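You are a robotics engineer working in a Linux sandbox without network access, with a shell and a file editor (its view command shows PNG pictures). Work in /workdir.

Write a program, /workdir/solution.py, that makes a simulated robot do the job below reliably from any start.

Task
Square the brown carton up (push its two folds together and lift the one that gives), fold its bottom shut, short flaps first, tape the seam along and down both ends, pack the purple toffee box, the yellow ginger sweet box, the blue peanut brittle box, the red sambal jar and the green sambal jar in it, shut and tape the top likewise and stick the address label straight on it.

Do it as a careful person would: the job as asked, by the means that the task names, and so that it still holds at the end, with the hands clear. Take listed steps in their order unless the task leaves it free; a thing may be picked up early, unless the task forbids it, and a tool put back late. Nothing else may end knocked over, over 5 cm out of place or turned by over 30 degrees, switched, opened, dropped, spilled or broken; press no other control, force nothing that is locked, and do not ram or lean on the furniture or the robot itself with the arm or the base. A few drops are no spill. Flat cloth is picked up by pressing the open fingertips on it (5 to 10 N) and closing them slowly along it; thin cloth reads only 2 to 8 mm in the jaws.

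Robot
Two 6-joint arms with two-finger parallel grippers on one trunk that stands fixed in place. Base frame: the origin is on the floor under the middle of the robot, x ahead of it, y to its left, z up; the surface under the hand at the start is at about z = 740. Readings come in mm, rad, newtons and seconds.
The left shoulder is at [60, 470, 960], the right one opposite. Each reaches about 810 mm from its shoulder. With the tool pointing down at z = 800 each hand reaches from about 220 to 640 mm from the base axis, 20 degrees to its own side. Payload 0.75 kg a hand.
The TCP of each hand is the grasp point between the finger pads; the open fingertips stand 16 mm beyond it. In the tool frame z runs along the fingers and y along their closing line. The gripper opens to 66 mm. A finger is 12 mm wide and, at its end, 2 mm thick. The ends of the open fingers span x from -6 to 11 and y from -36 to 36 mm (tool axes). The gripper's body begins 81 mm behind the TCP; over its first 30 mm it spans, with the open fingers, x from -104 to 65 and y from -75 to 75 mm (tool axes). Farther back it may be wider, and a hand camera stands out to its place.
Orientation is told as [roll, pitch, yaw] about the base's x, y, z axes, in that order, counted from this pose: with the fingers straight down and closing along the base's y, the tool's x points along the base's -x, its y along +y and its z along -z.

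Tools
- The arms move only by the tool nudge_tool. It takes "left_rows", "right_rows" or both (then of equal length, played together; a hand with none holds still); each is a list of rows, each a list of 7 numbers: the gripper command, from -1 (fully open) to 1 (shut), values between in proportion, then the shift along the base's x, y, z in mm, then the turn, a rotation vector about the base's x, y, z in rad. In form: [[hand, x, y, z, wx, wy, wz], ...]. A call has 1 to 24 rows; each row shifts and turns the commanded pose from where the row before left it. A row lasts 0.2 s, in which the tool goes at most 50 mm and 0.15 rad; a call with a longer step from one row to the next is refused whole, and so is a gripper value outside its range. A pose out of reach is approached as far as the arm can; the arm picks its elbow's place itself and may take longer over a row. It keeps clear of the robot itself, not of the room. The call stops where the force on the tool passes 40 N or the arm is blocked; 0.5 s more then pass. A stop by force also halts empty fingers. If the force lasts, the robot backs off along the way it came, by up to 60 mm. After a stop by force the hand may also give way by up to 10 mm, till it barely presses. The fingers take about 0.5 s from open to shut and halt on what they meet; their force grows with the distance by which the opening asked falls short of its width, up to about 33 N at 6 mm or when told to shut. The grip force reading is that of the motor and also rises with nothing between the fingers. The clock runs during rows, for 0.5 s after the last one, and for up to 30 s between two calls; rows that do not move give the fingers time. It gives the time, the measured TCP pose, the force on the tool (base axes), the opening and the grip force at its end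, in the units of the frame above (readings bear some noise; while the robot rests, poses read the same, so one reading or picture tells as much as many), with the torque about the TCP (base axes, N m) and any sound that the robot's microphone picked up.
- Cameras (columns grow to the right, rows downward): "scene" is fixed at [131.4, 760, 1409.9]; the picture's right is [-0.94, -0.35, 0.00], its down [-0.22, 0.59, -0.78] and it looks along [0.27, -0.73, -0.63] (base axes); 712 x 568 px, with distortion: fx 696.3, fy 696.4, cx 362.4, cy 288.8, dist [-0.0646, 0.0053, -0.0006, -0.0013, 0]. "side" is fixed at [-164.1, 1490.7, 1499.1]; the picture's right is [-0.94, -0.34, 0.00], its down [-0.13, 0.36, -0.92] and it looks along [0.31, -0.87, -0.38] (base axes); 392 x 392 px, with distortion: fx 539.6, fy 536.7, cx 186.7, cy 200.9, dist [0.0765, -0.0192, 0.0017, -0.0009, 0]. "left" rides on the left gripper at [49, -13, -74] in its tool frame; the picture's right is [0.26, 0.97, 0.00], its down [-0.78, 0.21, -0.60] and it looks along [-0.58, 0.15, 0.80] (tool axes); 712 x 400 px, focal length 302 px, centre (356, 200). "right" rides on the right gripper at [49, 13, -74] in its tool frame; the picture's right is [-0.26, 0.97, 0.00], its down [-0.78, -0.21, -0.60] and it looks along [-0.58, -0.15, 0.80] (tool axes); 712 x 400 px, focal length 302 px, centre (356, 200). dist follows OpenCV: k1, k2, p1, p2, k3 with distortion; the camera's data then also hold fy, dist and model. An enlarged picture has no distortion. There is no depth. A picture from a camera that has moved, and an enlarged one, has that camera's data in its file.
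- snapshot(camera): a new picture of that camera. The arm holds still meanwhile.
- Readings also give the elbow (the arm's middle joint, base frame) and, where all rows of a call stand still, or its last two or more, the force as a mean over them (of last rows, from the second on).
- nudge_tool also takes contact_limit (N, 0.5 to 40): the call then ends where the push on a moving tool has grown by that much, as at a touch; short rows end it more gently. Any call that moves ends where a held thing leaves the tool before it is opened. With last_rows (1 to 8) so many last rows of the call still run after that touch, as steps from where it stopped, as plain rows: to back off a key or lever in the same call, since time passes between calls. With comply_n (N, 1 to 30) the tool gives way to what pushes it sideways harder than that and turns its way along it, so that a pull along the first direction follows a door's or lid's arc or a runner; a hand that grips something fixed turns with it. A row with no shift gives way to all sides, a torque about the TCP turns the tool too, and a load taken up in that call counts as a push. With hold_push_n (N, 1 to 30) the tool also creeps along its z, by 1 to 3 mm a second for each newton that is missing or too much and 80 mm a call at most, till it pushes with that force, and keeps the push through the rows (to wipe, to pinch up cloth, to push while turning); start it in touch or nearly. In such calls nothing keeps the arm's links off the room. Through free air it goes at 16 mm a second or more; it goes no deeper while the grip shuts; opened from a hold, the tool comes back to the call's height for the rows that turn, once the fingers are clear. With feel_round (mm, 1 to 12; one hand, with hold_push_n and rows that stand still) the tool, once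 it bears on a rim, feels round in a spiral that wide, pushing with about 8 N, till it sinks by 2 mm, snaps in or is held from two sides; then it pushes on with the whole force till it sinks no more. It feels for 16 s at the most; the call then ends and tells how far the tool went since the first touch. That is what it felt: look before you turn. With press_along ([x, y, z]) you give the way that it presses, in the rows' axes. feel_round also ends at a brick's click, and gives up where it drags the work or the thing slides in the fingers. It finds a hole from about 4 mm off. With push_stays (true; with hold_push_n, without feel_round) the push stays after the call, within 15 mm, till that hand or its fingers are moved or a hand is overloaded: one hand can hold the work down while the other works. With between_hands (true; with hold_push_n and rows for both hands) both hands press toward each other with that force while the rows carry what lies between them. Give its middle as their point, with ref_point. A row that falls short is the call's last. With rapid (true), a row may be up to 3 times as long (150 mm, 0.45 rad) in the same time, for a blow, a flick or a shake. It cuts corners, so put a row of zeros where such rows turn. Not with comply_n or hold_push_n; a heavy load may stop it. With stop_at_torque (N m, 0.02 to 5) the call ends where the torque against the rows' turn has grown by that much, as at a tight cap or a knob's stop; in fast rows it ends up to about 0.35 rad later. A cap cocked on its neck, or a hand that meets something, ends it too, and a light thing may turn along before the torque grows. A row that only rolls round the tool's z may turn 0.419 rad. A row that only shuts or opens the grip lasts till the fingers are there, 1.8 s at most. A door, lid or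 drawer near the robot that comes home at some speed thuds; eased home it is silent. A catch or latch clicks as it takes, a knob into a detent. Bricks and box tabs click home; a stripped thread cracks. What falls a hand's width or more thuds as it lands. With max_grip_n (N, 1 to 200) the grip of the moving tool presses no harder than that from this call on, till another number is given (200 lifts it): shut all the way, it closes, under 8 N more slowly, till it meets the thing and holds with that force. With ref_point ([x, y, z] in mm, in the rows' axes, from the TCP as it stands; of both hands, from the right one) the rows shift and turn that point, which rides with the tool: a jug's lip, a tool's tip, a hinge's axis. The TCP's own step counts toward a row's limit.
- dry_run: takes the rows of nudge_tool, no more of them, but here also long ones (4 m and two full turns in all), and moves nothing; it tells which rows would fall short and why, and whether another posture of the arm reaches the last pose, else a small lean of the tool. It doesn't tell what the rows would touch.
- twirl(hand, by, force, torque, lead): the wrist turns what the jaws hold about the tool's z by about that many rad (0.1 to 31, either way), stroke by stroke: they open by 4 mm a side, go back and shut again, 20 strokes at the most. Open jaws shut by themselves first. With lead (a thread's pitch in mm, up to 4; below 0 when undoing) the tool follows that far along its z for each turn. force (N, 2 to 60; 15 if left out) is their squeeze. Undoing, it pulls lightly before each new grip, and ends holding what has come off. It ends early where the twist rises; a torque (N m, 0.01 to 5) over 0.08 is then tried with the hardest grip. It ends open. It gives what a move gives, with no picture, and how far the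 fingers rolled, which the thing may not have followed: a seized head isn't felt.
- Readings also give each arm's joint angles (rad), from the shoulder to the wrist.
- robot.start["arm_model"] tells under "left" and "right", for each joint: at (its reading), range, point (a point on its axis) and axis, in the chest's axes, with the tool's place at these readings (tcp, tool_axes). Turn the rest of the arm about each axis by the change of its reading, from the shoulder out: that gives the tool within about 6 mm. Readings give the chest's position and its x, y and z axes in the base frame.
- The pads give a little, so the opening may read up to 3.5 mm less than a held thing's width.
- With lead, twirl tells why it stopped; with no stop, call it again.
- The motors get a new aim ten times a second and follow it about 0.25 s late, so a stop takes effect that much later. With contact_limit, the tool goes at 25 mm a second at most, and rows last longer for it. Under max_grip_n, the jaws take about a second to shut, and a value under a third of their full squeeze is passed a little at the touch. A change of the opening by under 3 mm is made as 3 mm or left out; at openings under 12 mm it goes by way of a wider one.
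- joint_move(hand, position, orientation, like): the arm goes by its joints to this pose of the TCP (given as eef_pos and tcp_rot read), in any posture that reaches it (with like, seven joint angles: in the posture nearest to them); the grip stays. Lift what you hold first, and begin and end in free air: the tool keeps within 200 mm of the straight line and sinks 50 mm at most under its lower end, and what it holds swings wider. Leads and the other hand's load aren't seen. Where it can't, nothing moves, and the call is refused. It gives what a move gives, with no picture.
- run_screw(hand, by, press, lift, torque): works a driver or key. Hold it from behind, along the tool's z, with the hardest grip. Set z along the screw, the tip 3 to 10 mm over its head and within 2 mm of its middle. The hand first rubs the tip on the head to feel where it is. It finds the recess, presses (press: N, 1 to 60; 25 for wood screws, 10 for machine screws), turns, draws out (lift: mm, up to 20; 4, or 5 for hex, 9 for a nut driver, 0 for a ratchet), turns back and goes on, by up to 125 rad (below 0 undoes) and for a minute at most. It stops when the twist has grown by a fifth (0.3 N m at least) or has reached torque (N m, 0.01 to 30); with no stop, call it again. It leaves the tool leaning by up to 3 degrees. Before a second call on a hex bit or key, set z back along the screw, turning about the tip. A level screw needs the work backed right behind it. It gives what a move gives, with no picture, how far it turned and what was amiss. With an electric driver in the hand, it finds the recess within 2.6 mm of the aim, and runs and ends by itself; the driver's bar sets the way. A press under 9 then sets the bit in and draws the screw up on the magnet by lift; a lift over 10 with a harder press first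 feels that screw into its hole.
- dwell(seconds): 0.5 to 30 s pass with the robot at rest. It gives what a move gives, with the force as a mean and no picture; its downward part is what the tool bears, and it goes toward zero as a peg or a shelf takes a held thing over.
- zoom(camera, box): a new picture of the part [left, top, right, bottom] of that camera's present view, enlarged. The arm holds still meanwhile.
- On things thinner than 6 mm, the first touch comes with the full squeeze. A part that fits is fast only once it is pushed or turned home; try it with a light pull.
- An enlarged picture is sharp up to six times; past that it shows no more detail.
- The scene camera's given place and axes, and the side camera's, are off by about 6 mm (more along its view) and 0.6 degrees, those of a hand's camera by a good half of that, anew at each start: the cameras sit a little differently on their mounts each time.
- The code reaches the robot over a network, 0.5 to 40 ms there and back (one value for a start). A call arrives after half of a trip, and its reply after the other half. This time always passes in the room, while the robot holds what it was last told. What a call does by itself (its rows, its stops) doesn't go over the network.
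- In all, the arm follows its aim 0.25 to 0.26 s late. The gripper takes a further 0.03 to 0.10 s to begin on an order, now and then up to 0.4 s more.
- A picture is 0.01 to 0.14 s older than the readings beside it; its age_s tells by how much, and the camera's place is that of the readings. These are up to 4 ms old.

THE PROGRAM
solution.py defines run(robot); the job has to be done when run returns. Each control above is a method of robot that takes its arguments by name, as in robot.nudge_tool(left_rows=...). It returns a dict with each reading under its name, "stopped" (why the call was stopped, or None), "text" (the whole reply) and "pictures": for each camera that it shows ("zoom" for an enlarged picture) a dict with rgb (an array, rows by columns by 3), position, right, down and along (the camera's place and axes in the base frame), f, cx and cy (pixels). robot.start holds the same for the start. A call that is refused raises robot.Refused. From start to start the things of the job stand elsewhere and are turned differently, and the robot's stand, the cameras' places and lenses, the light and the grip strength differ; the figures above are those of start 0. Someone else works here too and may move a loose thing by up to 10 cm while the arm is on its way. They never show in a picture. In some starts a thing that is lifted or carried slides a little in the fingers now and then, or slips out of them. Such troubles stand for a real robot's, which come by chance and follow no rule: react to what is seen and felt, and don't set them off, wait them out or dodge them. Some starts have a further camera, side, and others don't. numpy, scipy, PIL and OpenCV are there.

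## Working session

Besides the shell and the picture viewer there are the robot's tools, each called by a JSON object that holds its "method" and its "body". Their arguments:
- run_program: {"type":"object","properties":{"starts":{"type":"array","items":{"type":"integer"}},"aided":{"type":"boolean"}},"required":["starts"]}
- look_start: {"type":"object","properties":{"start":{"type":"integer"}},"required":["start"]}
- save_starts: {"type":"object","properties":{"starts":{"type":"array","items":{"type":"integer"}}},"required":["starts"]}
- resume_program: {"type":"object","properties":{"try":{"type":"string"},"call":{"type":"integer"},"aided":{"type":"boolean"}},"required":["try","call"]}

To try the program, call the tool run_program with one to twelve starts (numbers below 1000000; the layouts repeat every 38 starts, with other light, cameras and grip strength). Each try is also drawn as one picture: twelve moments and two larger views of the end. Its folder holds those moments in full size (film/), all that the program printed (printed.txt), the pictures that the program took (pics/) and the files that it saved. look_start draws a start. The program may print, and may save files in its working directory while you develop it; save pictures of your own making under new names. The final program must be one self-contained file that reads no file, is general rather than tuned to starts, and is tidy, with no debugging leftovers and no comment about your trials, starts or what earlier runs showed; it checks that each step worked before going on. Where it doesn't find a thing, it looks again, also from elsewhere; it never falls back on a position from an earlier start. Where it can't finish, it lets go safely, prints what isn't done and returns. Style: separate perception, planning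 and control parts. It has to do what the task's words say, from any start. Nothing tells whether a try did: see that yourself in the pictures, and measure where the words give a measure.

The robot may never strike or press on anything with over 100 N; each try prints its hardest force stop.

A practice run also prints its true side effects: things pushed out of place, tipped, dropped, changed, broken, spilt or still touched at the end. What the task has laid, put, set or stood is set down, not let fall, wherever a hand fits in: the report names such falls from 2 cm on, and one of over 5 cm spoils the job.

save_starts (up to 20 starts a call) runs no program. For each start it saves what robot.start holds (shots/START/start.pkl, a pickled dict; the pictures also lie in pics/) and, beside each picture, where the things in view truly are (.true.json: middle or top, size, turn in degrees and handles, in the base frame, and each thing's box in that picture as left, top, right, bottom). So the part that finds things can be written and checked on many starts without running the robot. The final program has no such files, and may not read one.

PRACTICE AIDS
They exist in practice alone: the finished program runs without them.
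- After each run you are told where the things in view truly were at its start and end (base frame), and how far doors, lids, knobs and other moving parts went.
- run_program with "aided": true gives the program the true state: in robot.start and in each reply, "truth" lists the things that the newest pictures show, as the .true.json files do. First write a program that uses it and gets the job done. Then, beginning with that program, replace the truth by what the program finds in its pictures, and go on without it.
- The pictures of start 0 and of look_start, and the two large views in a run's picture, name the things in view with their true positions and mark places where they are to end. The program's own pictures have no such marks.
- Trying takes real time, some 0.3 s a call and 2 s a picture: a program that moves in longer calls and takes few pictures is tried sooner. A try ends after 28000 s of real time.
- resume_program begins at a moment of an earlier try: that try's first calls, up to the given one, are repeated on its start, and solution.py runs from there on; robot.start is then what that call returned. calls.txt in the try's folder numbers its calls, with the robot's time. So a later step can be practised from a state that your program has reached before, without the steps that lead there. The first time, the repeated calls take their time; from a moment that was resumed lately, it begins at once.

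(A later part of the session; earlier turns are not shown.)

{"method": "resume_program", "body": {"try": "125_start53", "call": 242, "aided": true}}

```text
start 53: the program ran to its end; ended at 684 s after 314 calls; force stops 0; side effects: none; picture: runs/128_start53/film.png
truly, at the start (base frame, mm): brown carton middle [392.0, -96.0, 742.0], turned -87.0 degrees; purple toffee box middle [438.0, 149.0, 756.0], turned -31.0 degrees; brown carton inside top [348.0, -98.0, 828.0], turned -87.0 degrees; yellow ginger sweet box middle [385.0, 343.0, 755.0], turned 85.0 degrees; blue peanut brittle box middle [613.0, 264.0, 757.0], turned -148.0 degrees; red sambal jar middle [255.0, 226.0, 770.0], turned 176.0 degrees; green sambal jar middle [289.0, 107.0, 770.0], turned 88.0 degrees; address label middle [713.0, -378.0, 815.0], turned -56.0 degrees; brown carton left bottom flap middle [301.0, -65.0, 749.0], turned to 0.0 degrees (shut 90.0, open 0.0); brown carton front bottom flap middle [299.0, -101.0, 742.0], turned to 0.0 degrees (shut 90.0, open 0.0); brown carton left wall middle [391.0, -61.0, 749.0], turned to 2.0 degrees (shut 90.0, open 0.0); brown carton left top flap middle [480.0, -56.0, 749.0], turned to 0.0 degrees (shut 90.0, open 0.0); brown carton back bottom flap middle [308.0, -270.0, 752.0], turned to 0.0 degrees (shut 90.0, open 0.0); brown carton front top flap middle [486.0, -90.0, 742.0], turned to 0.0 degrees (shut 90.0, open 0.0); brown carton back wall middle [402.0, -265.0, 752.0], turned to 178.0 degrees (shut 90.0, open 0.0); brown carton right bottom flap middle [314.0, -305.0, 745.0], turned to -0.0 degrees (shut 90.0, open 0.0)
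truly, at the end (base frame, mm): brown carton middle [312.0, -211.0, 876.0], turned -36.0 degrees; purple toffee box middle [456.0, 477.0, 756.0], turned 0.0 degrees; brown carton inside top [363.0, -142.0, 920.0], turned -36.0 degrees; yellow ginger sweet box middle [379.0, 402.0, 755.0], turned 0.0 degrees; blue peanut brittle box middle [531.0, 371.0, 757.0], turned -90.0 degrees; red sambal jar middle [274.0, 329.0, 770.0], turned -115.0 degrees; green sambal jar middle [289.0, 477.0, 770.0], turned 17.0 degrees; address label middle [713.0, -378.0, 815.0], turned -56.0 degrees; brown carton front bottom flap middle [332.0, -184.0, 952.0], turned to 53.4 degrees (shut 90.0, open 0.0); brown carton right bottom flap middle [430.0, -189.0, 923.0], turned to 89.2 degrees (shut 90.0, open 0.0); brown carton right wall middle [464.0, -216.0, 876.0], turned to 87.7 degrees (shut 90.0, open 0.0); red tape gun middle [456.0, -454.0, 769.0], turned 4.0 degrees; brown carton back bottom flap middle [412.0, -86.0, 968.0], turned to 17.5 degrees (shut 90.0, open 0.0); brown carton left bottom flap middle [302.0, -98.0, 923.0], turned to 89.6 degrees (shut 90.0, open 0.0); brown carton front top flap middle [316.0, -206.0, 782.0], turned to 8.5 degrees (shut 90.0, open 0.0); brown carton right top flap middle [463.0, -215.0, 786.0], turned to 1.4 degrees (shut 90.0, open 0.0)
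truly, parts that move: brown carton left bottom flap turns from 90 (shut) to 0 (open) degrees: 0 at the start, 0 to 146.4 on the way, 89.6 at the end; brown carton front bottom flap turns from 90 (shut) to 0 (open) degrees: 0 at the start, -2.1 to 90.3 on the way, 53.4 at the end; brown carton left wall turns from 90 (shut) to 0 (open) degrees: 2 at the start, 2 to 92.1 on the way, 87.7 at the end; brown carton left top flap turns from 90 (shut) to 0 (open) degrees: 0 at the start, -1.9 to 2.1 on the way, -1.4 at the end; brown carton back bottom flap turns from 90 (shut) to 0 (open) degrees: 0 at the start, -2.9 to 38 on the way, 17.5 at the end; brown carton front top flap turns from 90 (shut) to 0 (open) degrees: 0 at the start, 0 to 18.5 on the way, 8.5 at the end; brown carton back wall turns from 90 (shut) to 0 (open) degrees: 178 at the start, 87.8 to 178 on the way, 92.3 at the end; brown carton right bottom flap turns from 90 (shut) to 0 (open) degrees: -0 at the start, -0 to 147.4 on the way, 89.2 at the end
```

```bash
cd /workdir && cat runs/128_start53/log.txt | cut -c1-220
```

```text
  take L[-119  -10  116]m[-2  2 -1]F[1 0 1] R[125  10 111]m[-4 -2  4]F[2 6 1] T[347, -151, 876] -37/90 w87,87 B 0 0 0 -1 T 0 0 0~ 0~
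  20 L[-89  -8 111]m[3 0 4]F[-8  2  0] R[ 86   6 112]m[0 2 3]F[7 4 0] T[340, -151, 877] -38/90 w86,86 B 19 16 0 -1 T 0 0 0~ 0~
  45 L[-63 -12 101]m[2 5 1]F[-5 -1  4] R[ 67   7 103]m[-6  0 -1]F[6 4 2] T[340, -153, 876] -37/90 w86,86 B 44 37 -1 -1 T 0 0 0~ 0~
  70 L[-46  -9  79]m[1 2 1]F[-3 -1  5] R[49  7 81]m[-5  0 -1]F[5 4 3] T[343, -154, 876] -37/90 w87,87 B 69 65 -2 -2 T 0 0 0~ 0~
  88 L[-40  -6  59]m[ 0 -1  1]F[ 0 -1  5] R[44  7 60]m[-4  0  0]F[3 2 3] T[345, -155, 876] -37/90 w88,88 B 88 88 -2 -2 T 0 0 0~ 0~
  115 L[-39  -7  59]m[0 0 1]F[ 0 -3  5] R[44  7 26]m[0 0 0]F[1 4 3] T[345, -155, 876] -37/90 w88,88 B 88 115 -2 -2 T 0~ 0 0~ 1
  135 L[-39  -7  58]m[0 0 2]F[-1 -2  4] R[52  9  4]m[2 0 0]F[-1  3  3] T[346, -155, 876] -37/90 w88,88 B 89 134 -2 -2 T 0~ 0 0~ 2
  148 L[-38  -3  57]m[-2 -4  3]F[ 0 -2  4] R[65 10 -6]m[ 1 -1 -1]F[-2  0  2] T[350, -156, 876] -37/90 w89,89 B 89 145 -2 -3 T 0~ 0 0~ 2
  148 L[-38  -3  57]m[-2 -4  3]F[ 0 -2  3] R[66 10 -8]m[ 0 -1  1]F[-2  1  2] T[350, -156, 876] -37/90 w89,89 B 89 147 -2 -3 T 0~ 0 0~ 2
  95 L[-38  -3  56]m[-2 -4  4]F[-1 -1  4] R[34  6 49]m[6 1 3]F[-2 -4  1] T[350, -156, 876] -37/90 w89,89 B 90 97 -2 -3 T 0 0 0~ 2~
  115 L[-43  -7  27]m[ 0 -1  0]F[-5  0  4] R[33  6 49]m[6 1 3]F[-1 -3  0] T[347, -153, 876] -37/90 w88,88 B 114 97 -2 -2 T 0 0~ 0~ 2
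  135 L[-54  -9   7]m[-1  1 -2]F[-3  1  2] R[33  6 49]m[6 1 3]F[-1 -3  0] T[346, -152, 876] -37/90 w88,88 B 132 97 -2 -2 T 0 0~ -0 2~
  148 L[-66 -10  -6]m[ 0  1 -1]F[-3  0  2] R[33  6 49]m[7 1 3]F[-1 -1  0] T[345, -151, 876] -38/90 w88,88 B 146 97 -2 -2 T 0 0~ -0 2~
  148 L[-66 -10  -7]m[ 0  1 -1]F[-3  0  2] R[33  6 49]m[7 1 3]F[-1 -2  0] T[345, -151, 876] -38/90 w88,88 B 146 97 -2 -2 T 0 0~ -0 2~
   M[397 -71 876] yaw-41 cor90 up[86 86  0  0] lo[0 0 0 0] sh0.99 | T[339, -140, 876] -39/90 w88,88 B 91 92 -1 -2 T 0 0~ -0~ 2~
  take L[-59  86 116]m[-1 -3 -2]F[ 1 -1  1] R[-24 -84 117]m[-1 -1 -3]F[0 0 1] T[339, -140, 876] -39/90 w88,88 B 91 92 -1 -2 T 0~ 0~ -0 2~
  15 L[-66  42 112]m[ 5 10  5]F[-5  6 -1] R[-21 -53 113]m[-3 -1  0]F[ 2 -6  2] T[341, -144, 876] -37/90 w88,88 B 91 92 18 14 T 0~ 0~ 0 2~
  32 L[-60  38 112]m[-1 -3 -1]F[-2  5  6] R[-21 -38 105]m[-3 -1  0]F[ 2 -3  7] T[340, -147, 876] -37/90 w88,88 B 91 92 37 17 T 0~ 0~ 2 2~
  47 L[-60  24 106]m[-2 -4 -4]F[2 4 6] R[-21 -28  93]m[-2  1  3]F[ 3 -2  5] T[339, -148, 876] -37/90 w88,88 B 91 92 54 29 T 0~ 0~ 3 2~
  68 L[-60  25 106]m[-2 -4 -4]F[1 5 7] R[-23 -18  80]m[0 3 1]F[ 2 -1  4] T[339, -148, 876] -37/90 w88,88 B 91 92 71 30 T 0~ 0~ 3 2~
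  88 L[-60  25 106]m[-2 -4 -4]F[1 5 8] R[-24 -11  61]m[3 2 2]F[2 0 5] T[339, -148, 876] -37/90 w88,88 B 91 92 90 30 T 0~ 0~ 3 2~
  90 L[-60  25 106]m[-2 -4 -4]F[0 3 8] R[-24 -11  60]m[3 1 1]F[1 0 5] T[339, -148, 876] -37/90 w88,88 B 91 92 90 30 T 0~ 0~ 3 2~
  pin L[-61  23 102]m[-1 -3  0]F[1 3 5] R[-24 -21  55]m[ 0 -1  1]F[0 2 8] T[334, -154, 876] -37/90 w88,88 B 90 90 90 26 T 0~ 0~ 8 2~
  pin L[-61  23 101]m[-1 -2  1]F[1 3 5] R[-24 -23  55]m[0 0 1]F[ 2 -2  8] T[333, -155, 876] -37/90 w88,88 B 90 90 90 25 T 0~ 0~ 9 2~
  pin L[-61  23 101]m[-1 -2  1]F[1 3 4] R[-24 -23  55]m[0 0 1]F[ 2 -2 12] T[333, -155, 876] -37/90 w88,88 B 90 90 90 25 T 0~ 0~ 9 2~
  68 L[-59  21  91]m[ -3 -14  -7]F[-5  7 15] R[-24 -23  55]m[-1  1  1]F[ 1 -4 12] T[333, -156, 876] -37/90 w88,88 B 90 90 90 35 T 0~ 0~ 9 2~
  beside L[-54   6  91]m[-10  -4 -28]F[-7  5 27] R[-22 -25  48]m[-2  3  8]F[2 0 6] T[320, -171, 872] -40/89 w88,88 B 90 90 90 31 T 0~ 0~ 18 2~
   M[ 388 -106  876] yaw-32 cor90 up[86 86 90 85] lo[0 0 0 0] sh0.98 | T[315, -174, 873] -40/90 w88~,88 B 90 90 89 31 T 0 0~ 18 2~
  beside L[-49  18  86]m[-15 -16 -23]F[-10  12  21] R[-36   5  48]m[-4  3  8]F[3 0 2] T[311, -200, 873] -41/90 w88~,88 B 90 90 83 38 T -2 0~ 18~ -18
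   M[ 365 -148  876] yaw-21 cor90 up[86 86 90 85] lo[0 0 0 0] sh0.98 | T[296, -221, 873] -44/90 w88~,92 B 89 90 82 37 T -1 0~ 18 -18~
  89 L[-42  19  87]m[-22 -18 -25]F[-9 15 22] R[-22   5  51]m[-4  6  5]F[ 2 -5  4] T[304, -255, 873] -34/90 w88~,88 B 90 89 79 36 T -2 0~ 18 -18~
  LAG left 80
  90 L[-41  18  86]m[-23 -16 -25]F[-3 17 31] R[-22   4  50]m[-4  7  6]F[  1 -10   4] T[304, -256, 873] -34/90 w88~,88 B 90 89 79 36 T -2 0~ 18 -18~
  [323] stopped in row 15 (left hand): the held thing left the tool; the commanded pose is now the measured one 
  both L[-49  11  55]m[-12 -10  -1]F[ 5  6 13] R[-29   4  50]m[3 7 6]F[-4 -3  3] T[314, -282, 877] -22/90 w89,89 B 89 89 67 22 T 0 0~ 8~ -18~
  end L[-76  -4  54]m[15  5  0]F[ 1  4 20] R[ 24 -37 149]m[ 0 -2 -4]F[-1  1 -2] T[313, -292, 887] -19/90 w92~,92 B 89 89 53 20 T 2 0~ 12 -18~
   seam held 118249.8 [90.  90.  93.8 74.8] 62.94 53.56 19.6
holds -> False
   M[ 319 -210  876] yaw-19 cor90 up[90 90 40 24] lo[0 0 0 0] sh0.98 | T[289, -301, 876] -22/90 w92~,92 B 88 89 53 19 T 1~ 1 8 -8~
  err [ 1 -3  0] rot [0 0 0] L [-18  90 -18] [-86  90 -18] R [-44 -88 -15] F [ 0 12  1] [-5 -9  2]
  err [-3 -5  0] rot [0 0 0] L [-14  91 -14] [-82  91 -14] R [-45 -86 -15] F [ 2 12  1] [ -6 -10   0]
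  err [-2 -5  0] rot [0 0 0] L [-13  91 -10] [-81  91 -11] R [-45 -87 -15] F [ 2 12  1] [ -9 -11   1]
   M[410 -87 876] yaw-39 cor90 up[90 90 40 24] lo[0 0 0 0] sh0.98 | T[350, -162, 876] -39/90 w88,88 B 89 89 53 19 T 1~ 1 6 -7~
   M[409 -88 876] yaw-40 cor90 up[90 90 48 18] lo[0 0 0 0] sh0.98 | T[350, -162, 876] -39/90 w88,88 B 89 89 53 19 T 1~ 1 6 -7~
  take L[-64  61 119]m[ 4  2 -2]F[ 4 -1  2] R[-23 -36 101]m[-1  1  2]F[1 4 0] T[350, -162, 876] -39/90 w88,88 B 89 89 53 19 T 1 1~ 6 -7~
  15 L[-68  31 118]m[ 7 22 -1]F[-2  1  1] R[-21 -50 114]m[-3 -4 -1]F[ 0  0 -1] T[348, -166, 876] -38/90 w88,88 B 89 89 53 19 T 1 1~ 7 -7~
  32 L[-65  26 109]m[4 8 2]F[0 0 2] R[-26 -39 106]m[ 2  0 -1]F[-1  1  1] T[346, -171, 876] -37/90 w88,88 B 89 89 53 20 T 1 1~ 7 -7~
  47 L[-62  29  99]m[ 0 -8  3]F[0 1 3] R[-23 -29  90]m[0 2 7]F[0 0 2] T[346, -171, 876] -36/90 w88,88 B 89 89 59 22 T 1 1~ 8 -7~
  68 L[-62  29  98]m[ 0 -8  4]F[0 1 2] R[-22 -18  78]m[0 3 4]F[0 1 2] T[346, -171, 876] -36/90 w88,88 B 89 89 74 22 T 1~ 1~ 8 -7
  88 L[-63  29  97]m[ 1 -8  5]F[0 2 4] R[-21 -13  62]m[0 3 1]F[0 2 4] T[346, -171, 876] -36/90 w88,88 B 90 90 88 22 T 1~ 1~ 8 -7
  90 L[-63  29  96]m[ 1 -8  6]F[-1  2  2] R[-21 -11  62]m[ 0  1 -1]F[1 1 3] T[346, -171, 876] -36/90 w88,88 B 90 90 89 22 T 1~ 1~ 8 -7
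  pin L[-63  28  95]m[ 1 -8  7]F[0 0 1] R[-21 -23  55]m[-3  1  1]F[1 2 6] T[342, -177, 875] -36/90 w88,88 B 90 90 90 19 T 1~ 1~ 12 -7
  pin L[-63  28  95]m[ 1 -8  7]F[-1  0  1] R[-21 -24  55]m[-3  1  1]F[ 0 -1  7] T[341, -177, 875] -36/90 w88,88 B 90 90 90 19 T 1~ 1~ 12 -7
  pin L[-63  28  95]m[ 1 -8  7]F[-1  0  0] R[-21 -23  55]m[-3  0  1]F[ 1 -3 13] T[342, -177, 875] -36/90 w88,88 B 90 90 90 19 T 1~ 1~ 11 -7
  68 L[-58  27  84]m[ -4 -20   0]F[-1  2  8] R[-21 -23  55]m[-3  1  1]F[ 0 -5 12] T[341, -178, 875] -36/90 w88,88 B 90 90 90 23 T 1~ 1~ 12 -8
  beside L[-56  13  83]m[ -7 -12 -20]F[-3  3 19] R[-20 -26  46]m[-4  3 10]F[ 0 -1  4] T[329, -192, 873] -38/90 w89,89 B 90 90 90 17 T 1~ 1~ 17 -8~
   M[ 399 -104  876] yaw7 cor90 up[90 90 90 85] lo[0 0 0 0] sh0.89 | T[306, -196, 876] -47/90 w92~,92 B 89 90 85 10 T 1~ 1~ 9 -13
  [395] stopped in row 3 (left hand): the held thing left the tool; the commanded pose is now the measured one 
  beside L[-46   7  59]m[-17  -6   4]F[ 2  7 12] R[-26   8  51]m[-1  3  5]F[ 1 -1  0] T[356, -267, 877] -17/91 w88,88 B 90 89 62 13 T -0~ 1~ 11~ -19
  89 L[-46   7  59]m[-18  -5   3]F[ 1  3 15] R[-26   7  51]m[-2  4  5]F[ 2 -1  1] T[356, -267, 877] -17/91 w88,88 B 90 89 62 13 T -0~ 1~ 11~ -19
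  90 L[-48   7  60]m[-15  -6   1]F[ 4  1 10] R[-26   8  51]m[-1  3  5]F[ 1 -1  1] T[356, -267, 877] -16/91 w88,88 B 89 89 62 12 T -0~ 1~ 11~ -19
  [404] stopped in row 4 (left hand): the held thing left the tool; the commanded pose is now the measured one 
  both L[-67   9  58]m[ 4  3 -7]F[2 4 8] R[-28   6  49]m[0 5 7]F[-3 -1  2] T[384, -263, 880] -2/90 w88,88 B 89 89 59 19 T -0~ 1~ 11~ -9
  end L[-78   6  56]m[16  6 -5]F[ 0  1 17] R[ 28 -38 153]m[-5 -1 -8]F[-3  0 -1] T[393, -259, 886] 3/91 w89,89 B 89 89 53 18 T -0~ 1~ 11~ -13
   seam held 115506.7 [90.  90.  81.7 81.2] 63.35 56.18 17.1
holds -> False
   M[ 390 -161  876] yaw2 cor90 up[90 90  8 17] lo[0 0 0 0] sh0.97 | T[393, -256, 876] 3/90 w89,89 B 88 89 53 19 T -0~ 1~ 7 -13~
  err [-4  0  0] rot [0 0 0] L [ -8  90 -14] [-76  90 -14] R [-40 -88 -13] F [-2 12  0] [ 1 -9  0]
  err [-4 -5  1] rot [1 0 0] L [-10  91  -9] [-78  91 -10] R [-40 -87 -13] F [ 0 12  1] [-1 -8  0]
  err [-4 -5  4] rot [3 0 0] L [-11  90  -9] [-79  90 -12] R [-41 -87 -12] F [ 2 12  1] [-4 -6  0]
   M[405 -90 876] yaw-39 cor90 up[90 90  8 17] lo[0 0 0 0] sh0.96 | T[346, -164, 876] -39/90 w88,88 B 89 89 53 19 T -0~ 1 7 -7~
   M[405 -89 876] yaw-39 cor90 up[90 90 10 17] lo[0 0 0 0] sh0.97 | T[346, -164, 876] -39/90 w88,88 B 89 89 53 19 T -0~ 1 7 -7~
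  take L[-64  60 110]m[4 4 7]F[ 4 -2  1] R[-25 -73 118]m[ 0  0 -2]F[0 0 1] T[346, -164, 876] -39/90 w88,88 B 89 89 53 19 T -0 1~ 7 -7~
  15 L[-67  31 118]m[ 7 22 -1]F[0 1 0] R[-25 -50 112]m[ 1 -4  1]F[0 0 0] T[344, -169, 876] -38/90 w88,88 B 89 89 53 19 T -0 1~ 7 -7~
  32 L[-67  26 109]m[5 8 2]F[ 0 -1  1] R[-23 -39 102]m[-1  0  3]F[0 1 1] T[342, -174, 876] -36/90 w88,88 B 89 89 53 19 T -0 1~ 7 -7~
  47 L[-62  28  98]m[ 0 -7  3]F[-1  1  3] R[-24 -29  92]m[1 2 5]F[0 1 0] T[342, -175, 876] -36/90 w88,88 B 89 89 59 21 T -0 1~ 8 -7~
  68 L[-63  28  98]m[ 1 -7  4]F[0 1 4] R[-23 -19  78]m[1 4 3]F[1 1 2] T[342, -175, 876] -36/90 w88,88 B 89 89 74 21 T -0 1~ 8 -7~
  88 L[-62  28  98]m[ 0 -7  4]F[0 2 3] R[-22 -12  62]m[1 2 1]F[1 1 3] T[342, -175, 876] -36/90 w88,88 B 90 90 89 21 T -0~ 1~ 8 -7
  90 L[-62  28  98]m[ 0 -7  4]F[1 1 2] R[-21 -11  62]m[ 0  1 -1]F[0 1 3] T[342, -175, 876] -36/90 w88,88 B 90 90 89 21 T -0~ 1~ 8 -7
  pin L[-63  27  95]m[ 1 -7  7]F[1 0 0] R[-21 -23  55]m[-3  0  1]F[1 1 6] T[339, -180, 875] -36/90 w88,88 B 90 90 90 19 T -0~ 1~ 11 -7
  pin L[-63  27  95]m[ 1 -7  7]F[0 0 2] R[-21 -23  54]m[-3  0  1]F[-1 -3  8] T[339, -180, 875] -36/90 w88,88 B 90 90 90 19 T -0~ 1~ 11 -7
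  pin L[-63  27  95]m[ 1 -6  7]F[ 0 -1  2] R[-21 -22  55]m[-3  0  1]F[ 1 -2 12] T[340, -179, 875] -36/90 w88,88 B 90 90 90 19 T -0~ 1~ 11 -7
  68 L[-59  25  84]m[ -4 -18  -1]F[-3  4  7] R[-20 -23  54]m[-4  1  1]F[ 1 -5 13] T[339, -180, 875] -36/90 w88,88 B 90 90 90 25 T -0~ 1~ 11 -8
  [471] stopped in row 4 (left hand): the held thing left the tool; the commanded pose is now the measured one 
  beside L[-63  13  46]m[ -1 -11  17]F[0 0 8] R[-20 -24  45]m[-4  1 10]F[2 2 4] T[302, -201, 876] -47/90 w92,92 B 89 90 83 9 T -0~ 1~ 11~ -12
  89 L[-63  11  47]m[ 0 -9 15]F[-1  1 12] R[-22 -25  44]m[-2  2 11]F[1 0 3] T[297, -203, 876] -48/91 w92,92 B 89 90 81 5 T -0~ 1~ 11~ -15
  90 L[-68   7  48]m[ 4 -6 12]F[-2  1  1] R[-24 -25  45]m[ 0  2 11]F[1 0 4] T[297, -203, 876] -47/90 w91,91 B 89 89 82 5 T -0~ 1~ 11~ -11
  both L[-60   3  49]m[ 0 -3  5]F[-8  4  6] R[-19 -26  44]m[-5  3 12]F[ 3 -2  3] T[312, -221, 876] -37/90 w88,88 B 91 89 82 9 T -0~ 1~ 11~ -11
  end L[-62  -4  47]m[2 4 7]F[-1  0  7] R[ 20 -69 156]m[  6  -3 -10]F[-1  0 -1] T[310, -219, 877] -37/90 w88,88~ B 93 89 53 14 T -1 1~ 11~ -9
   seam held 121177.2 [90.  90.  89.6 87.5] 65.57 47.33 7.2
holds -> False
   M[ 370 -142  876] yaw-38 cor90 up[90 90 23 16] lo[0 0 0 0] sh0.98 | T[311, -218, 876] -37/90 w88~,88 B 89 89 53 14 T -1~ 1 7 -9~
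  err [-4  0  0] rot [0 0 0] L [ -7  91 -12] [-75  92 -12] R [-43 -87 -15] F [7 8 0] [ -8 -10   0]
  err [-4 -3  0] rot [0 0 0] L [-12  91 -15] [-80  92 -15] R [-43 -87 -16] F [12  5 -2] [ -9 -11   2]
  err [-5 -2  0] rot [0 0 0] L [-10  91 -17] [-78  91 -17] R [-42 -87 -15] F [11  4 -1] [ -8 -10   0]
   M[406 -88 876] yaw-40 cor90 up[90 90 23 16] lo[0 0 0 0] sh0.98 | T[348, -161, 876] -38/90 w88,88 B 89 89 53 14 T -1~ 1 5 -7~
   M[407 -88 876] yaw-40 cor90 up[90 90 21 16] lo[0 0 0 0] sh0.97 | T[348, -161, 876] -38/90 w88,88 B 89 89 53 14 T -1~ 1 5 -7~
  take L[-60  66 111]m[0 0 6]F[ 4 -1  0] R[-27 -59 115]m[ 2 -2  0]F[0 3 0] T[348, -161, 876] -38/90 w88,88 B 89 89 53 14 T -1~ 1~ 5 -7
  15 L[-67  27 115]m[ 6 25  2]F[ 1  0 -1] R[-24 -51 115]m[-1 -3 -2]F[2 1 1] T[343, -173, 876] -35/90 w88,88 B 89 89 53 15 T -1 1~ 6 -7~
  32 L[-65  27 108]m[4 7 3]F[ 3 -1  1] R[-22 -39 101]m[-2  0  4]F[-1  0  2] T[342, -174, 876] -35/90 w88,88 B 89 89 53 15 T -1 1~ 7 -7~
  47 L[-61  28 100]m[ 0 -7  2]F[0 2 3] R[-23 -29  92]m[0 2 5]F[0 2 1] T[342, -174, 876] -35/90 w88,88 B 89 89 59 18 T -1 1~ 7 -7~
  68 L[-62  27 100]m[ 0 -7  2]F[0 1 2] R[-23 -18  78]m[1 3 3]F[0 1 2] T[342, -174, 876] -35/90 w88,88 B 89 89 74 18 T -1~ 1~ 7 -7
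  88 L[-62  27  99]m[ 0 -7  3]F[0 0 3] R[-23 -13  63]m[2 3 0]F[0 0 4] T[342, -174, 876] -35/90 w88,88 B 90 90 89 18 T -1~ 1~ 7 -7
  90 L[-62  28  99]m[ 0 -8  3]F[0 1 3] R[-22 -10  62]m[ 1  0 -1]F[-1  1  2] T[342, -174, 876] -35/90 w88,88 B 90 90 89 18 T -1~ 1~ 7 -7
  pin L[-62  27  97]m[ 0 -6  5]F[0 1 2] R[-21 -23  55]m[-3  1  1]F[0 1 5] T[339, -179, 875] -35/90 w88,88 B 90 90 90 18 T -1~ 1~ 10 -7
  pin L[-62  27  97]m[ 0 -6  5]F[0 1 1] R[-22 -23  54]m[-2  1  1]F[-2 -3 10] T[339, -179, 875] -35/90 w88,88 B 90 90 90 18 T -1~ 1~ 11 -7
  pin L[-62  27  97]m[ 0 -6  5]F[-1  0  0] R[-22 -23  54]m[-3  1  1]F[ 0 -3 11] T[339, -179, 875] -35/90 w88,88 B 90 90 90 18 T -1~ 1~ 10 -7
  68 L[-56  26  84]m[ -6 -19   0]F[-5  4  9] R[-21 -24  54]m[-3  1  2]F[ 1 -6 13] T[339, -180, 875] -35/90 w88,88 B 90 90 90 20 T -1~ 1~ 11 -8
  beside L[-61  13  57]m[ -3 -11   6]F[1 0 3] R[-20 -26  45]m[-4  4 11]F[0 0 4] T[301, -197, 876] -47/90 w92,92 B 89 90 84 9 T -1~ 1~ 11~ -10
  89 L[-60  12  57]m[ -3 -11   5]F[0 1 8] R[-20 -26  45]m[-4  4 11]F[0 1 2] T[301, -197, 876] -47/90 w92,92 B 89 90 84 8 T -1~ 1~ 11~ -11
  90 L[-61  11  57]m[-2 -9  4]F[1 1 2] R[-20 -26  45]m[-4  4 11]F[0 1 4] T[300, -198, 876] -47/90 w92,92 B 89 90 84 8 T -1~ 1~ 11~ -10
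  both L[-64  -3  52]m[4 3 3]F[-7  5  4] R[-19 -26  45]m[-5  3 11]F[ 2 -1  5] T[309, -209, 875] -37/90 w88,88 B 90 89 84 24 T -1~ 1~ 11~ -13
  end L[-63  -4  50]m[3 4 4]F[-5  2 10] R[ 27 -70 152]m[-2 -2 -6]F[ 1  2 -1] T[310, -210, 876] -37/90 w88,88~ B 90 89 53 27 T -1 1~ 11~ -12
FAIL Trouble('the long flaps do not stay shut') @ shut_bottom:2346 > make_sure_shut:2336
== fail 549
T[310, -210, 876] -37/90 w88,88~ B 90 89 53 27 T -1 1~ 11~ -12
gave up
```

```bash
cd /workdir && ls runs/128_start53/pics/*.png | head -40 | xargs -n1 basename | tr '\n' ' '; echo; for s in 66 48 69 72; do echo $s; awk '/^== stand_up/{f=1} /^== shut_bottom/{f=0} f' runs/125_start$s/log.txt | tail -14 | cut -c1-130 | grep -E "take|^  (15|32|47|68|beside) "; done; cat dev/crop.py
```

```text
278_right.png 282_scene.png 284_scene.png 286_scene.png 288_scene.png 290_scene.png 292_scene.png 294_scene.png 296_scene.png 298_scene.png 301_scene.png 303_scene.png 305_scene.png 307_scene.png 309_scene.png 312_scene.png 313_left.png 314_right.png 318_scene.png 320_scene.png 322_scene.png 324_scene.png 326_scene.png 328_scene.png 330_scene.png 336_scene.png 338_scene.png 340_scene.png 342_scene.png 344_scene.png 346_scene.png 347_left.png 348_right.png 350_scene.png 352_scene.png 353_left.png 354_right.png 356_scene.png 358_scene.png 363_scene.png 
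66
  take L[-60  85 116]m[ 0 -2 -2]F[0 0 1] R[-24 -85 115]m[-1  1  0]F[1 0 1] T[337, -151, 876] -38/90 w89,89 B 91 89 -1 -2 T 0~ 0~ 0
  15 L[-67  46 110]m[6 7 6]F[-6  9  0] R[-19 -54 112]m[-6  0  1]F[ 2 -7  2] T[342, -154, 876] -34/90 w88,88 B 91 89 19 15 T 0~ 0~ 
  32 L[-61  36 111]m[ 0 -2  0]F[-1  7  4] R[-19 -40 104]m[-5  1  1]F[ 3 -5  4] T[340, -158, 876] -35/90 w88,88 B 91 89 40 22 T 0~ 
  47 L[-60  22 103]m[-2 -1 -1]F[0 4 6] R[-21 -26  92]m[-2  0  5]F[ 3 -2  3] T[340, -158, 876] -35/90 w88,88 B 91 89 58 40 T 0~ 0~ 
  68 L[-60  21 103]m[-2 -1 -1]F[0 5 5] R[-24 -16  81]m[2 2 0]F[ 2 -1  4] T[340, -158, 876] -35/90 w88,88 B 91 89 73 41 T 0~ 0~ 2 0
  68 L[-60   5  87]m[-2  2 -3]F[3 1 8] R[-26 -21  59]m[ 2 -2 -3]F[-1  2  8] T[337, -163, 876] -35/90 w88,88 B 91 90 90 62 T 0~ 0~ 
  beside L[-62   2  66]m[-1 -1 -3]F[ 1 -1  9] R[-26 -21  59]m[ 2 -2 -3]F[-1  3  7] T[337, -163, 876] -35/90 w88,88 B 91 90 90 90 T
48
  take L[-61  85 117]m[ 1 -2 -2]F[0 0 2] R[-25 -85 114]m[0 0 0]F[-1 -1  2] T[341, -154, 876] -39/90 w89,89 B 91 89 0 -2 T -0~ 0~ -
  15 L[-66  46 110]m[6 7 6]F[-5  8 -1] R[-18 -56 113]m[-6  1  0]F[ 2 -7  0] T[345, -159, 876] -35/90 w88,88 B 91 89 20 15 T -0~ 0~
  32 L[-61  38 110]m[ 0 -3  1]F[-3  6  5] R[-18 -40 102]m[-6  1  2]F[ 2 -6  3] T[342, -163, 876] -36/90 w88,88 B 91 89 43 22 T -0~
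  47 L[-61  23 103]m[-1 -3 -1]F[-3  5  5] R[-21 -27  94]m[-2  1  3]F[ 2 -4  3] T[342, -163, 876] -36/90 w88,88 B 91 89 58 40 T -0~
  68 L[-60  23 102]m[-2 -2 -1]F[-2  4  6] R[-24 -16  82]m[ 2  1 -1]F[ 2 -1  4] T[342, -163, 876] -36/90 w88,88 B 91 89 74 40 T -0~
  68 L[-61   6  87]m[-2  1 -3]F[2 1 7] R[-26 -20  59]m[ 2 -2 -3]F[ 0  0 10] T[340, -166, 876] -36/90 w88,88 B 91 90 90 64 T -0~ 0~
  beside L[-61   2  65]m[-2  0 -2]F[ 2  0 11] R[-26 -21  59]m[ 2 -2 -3]F[0 1 9] T[340, -166, 876] -36/90 w88,88 B 91 90 90 90 T -0
69
  take L[-60  86 115]m[ 0 -3 -1]F[0 0 1] R[-25 -85 116]m[ 0  0 -1]F[0 0 1] T[325, -103, 876] -40/90 w88,88 B 88 90 -1 -2 T 0~ 0~ 0
  15 L[-64  45 112]m[3 8 4]F[-3  7 -1] R[-21 -55 112]m[-4  1  2]F[ 1 -8  3] T[329, -106, 876] -38/90 w88,88 B 88 90 18 14 T 0~ 0~ 
  32 L[-61  37 110]m[ 0 -3  1]F[-1  6  7] R[-21 -37 105]m[-3 -2  0]F[ 1 -3  5] T[330, -106, 876] -38/90 w88,88 B 89 90 36 24 T 0~ 
  47 L[-60  25 103]m[-2 -4 -2]F[0 5 6] R[-21 -27  95]m[-2  0  2]F[ 2 -2  5] T[329, -107, 876] -38/90 w88,88 B 89 90 51 38 T 0~ 0~ 
  68 L[-60  23 103]m[-2 -3 -1]F[1 4 7] R[-21 -17  78]m[-1  2  3]F[1 0 4] T[329, -107, 876] -38/90 w88,88 B 89 90 72 38 T 0~ 0~ 1 0
  68 L[-61   4  86]m[-1  4 -2]F[2 1 8] R[-24 -21  57]m[ 0 -1 -1]F[1 3 8] T[325, -112, 876] -38/90 w88,88 B 90 90 90 62 T 0~ 0~ 6 0
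  beside L[-64   1  61]m[1 1 2]F[ 4 -2  7] R[-24 -22  56]m[ 0 -1  0]F[0 4 7] T[325, -112, 876] -38/90 w88,88 B 90 90 90 90 T 0~ 0~
72
  take L[-60  84 115]m[ 0 -1 -1]F[1 0 1] R[-24 -85 115]m[-1  1 -1]F[0 1 0] T[316, -108, 876] -38/90 w88,88 B 89 90 -1 -1 T -0~ 0~ 
  15 L[-65  45 112]m[4 7 5]F[-5  8 -1] R[-18 -53 112]m[-7 -1  1]F[ 2 -7  2] T[320, -114, 876] -34/90 w88,88 B 89 90 20 14 T -0~ 0~
  32 L[-62  36 111]m[ 0 -2  0]F[-3  6  4] R[-18 -38 103]m[-6 -1  1]F[ 3 -5  4] T[318, -116, 876] -35/90 w88,88 B 89 90 40 21 T -0~
  47 L[-61  21 103]m[-1  0 -1]F[-2  5  6] R[-20 -28  94]m[-3  1  3]F[ 4 -3  4] T[317, -117, 876] -35/90 w88,88 B 89 90 55 39 T -0~
  68 L[-61  20 103]m[-1  1 -1]F[-1  3  6] R[-22 -18  80]m[0 3 2]F[ 3 -2  4] T[317, -116, 876] -35/90 w88,88 B 89 90 73 40 T -0~ 0~
  68 L[-61   4  87]m[-2  3 -3]F[1 0 7] R[-26 -21  57]m[ 2 -1 -1]F[0 2 7] T[315, -120, 876] -35/90 w88,88 B 90 90 90 62 T -0~ 0~ 5 
  beside L[-63   1  62]m[-1  1  1]F[ 2 -2  8] R[-26 -21  57]m[ 2 -1 -1]F[2 4 6] T[315, -120, 876] -35/90 w88,88 B 90 90 90 90 T -0
import sys,cv2,glob,numpy as np
run=sys.argv[1];x0,y0,x1,y1=map(int,sys.argv[2].split(','));ims=[]
for n in sys.argv[3:]:
    p=glob.glob(f'/workdir/runs/{run}/pics/{int(n):03d}_*.png')[0];im=cv2.imread(p)[y0:y1,x0:x1];im=cv2.resize(im,(480,480*(y1-y0)//(x1-x0)),interpolation=cv2.INTER_CUBIC)
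    cv2.putText(im,p.split('/')[-1][:-4],(4,14),0,.45,(0,255,255),1);ims.append(im)
n=3;ims+=[ims[0]*0]*(-len(ims)%n)
cv2.imwrite('/workdir/dev/v.png',np.vstack([np.hstack(ims[i:i+n]) for i in range(0,len(ims),n)]))
```

```bash
cd /workdir/dev && python3 crop.py 128_start53 300,100,620,400 318 322 324 340 342 346
```

```text
(no output)
```

View /workdir/dev/v.png

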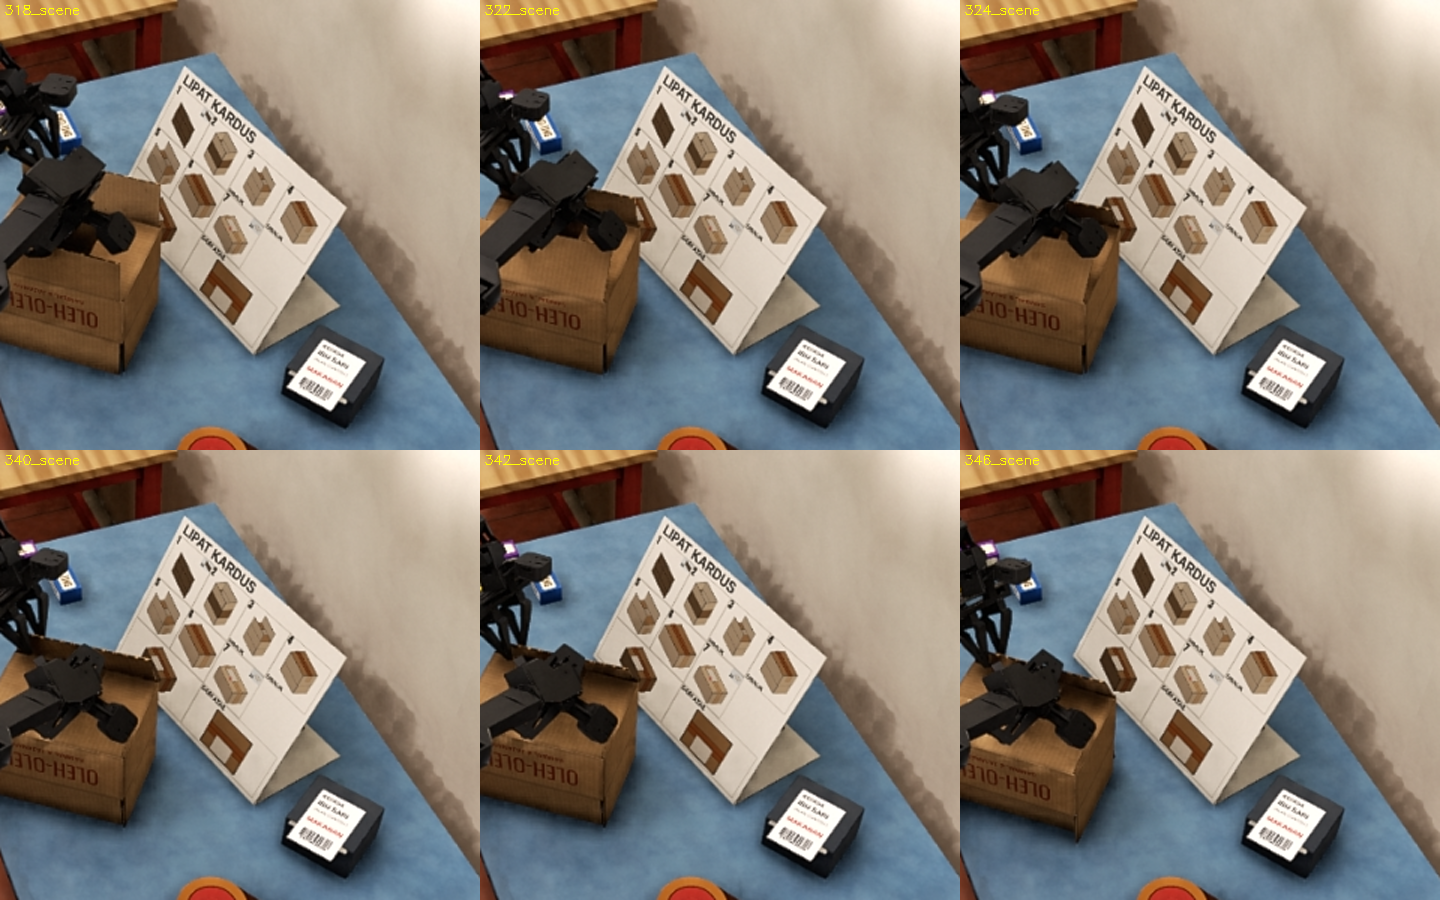

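```bash
cd /workdir/dev && python3 crop.py 128_start53 240,140,400,290 318 320 322 324 342 344
```

```text
(no output)
```

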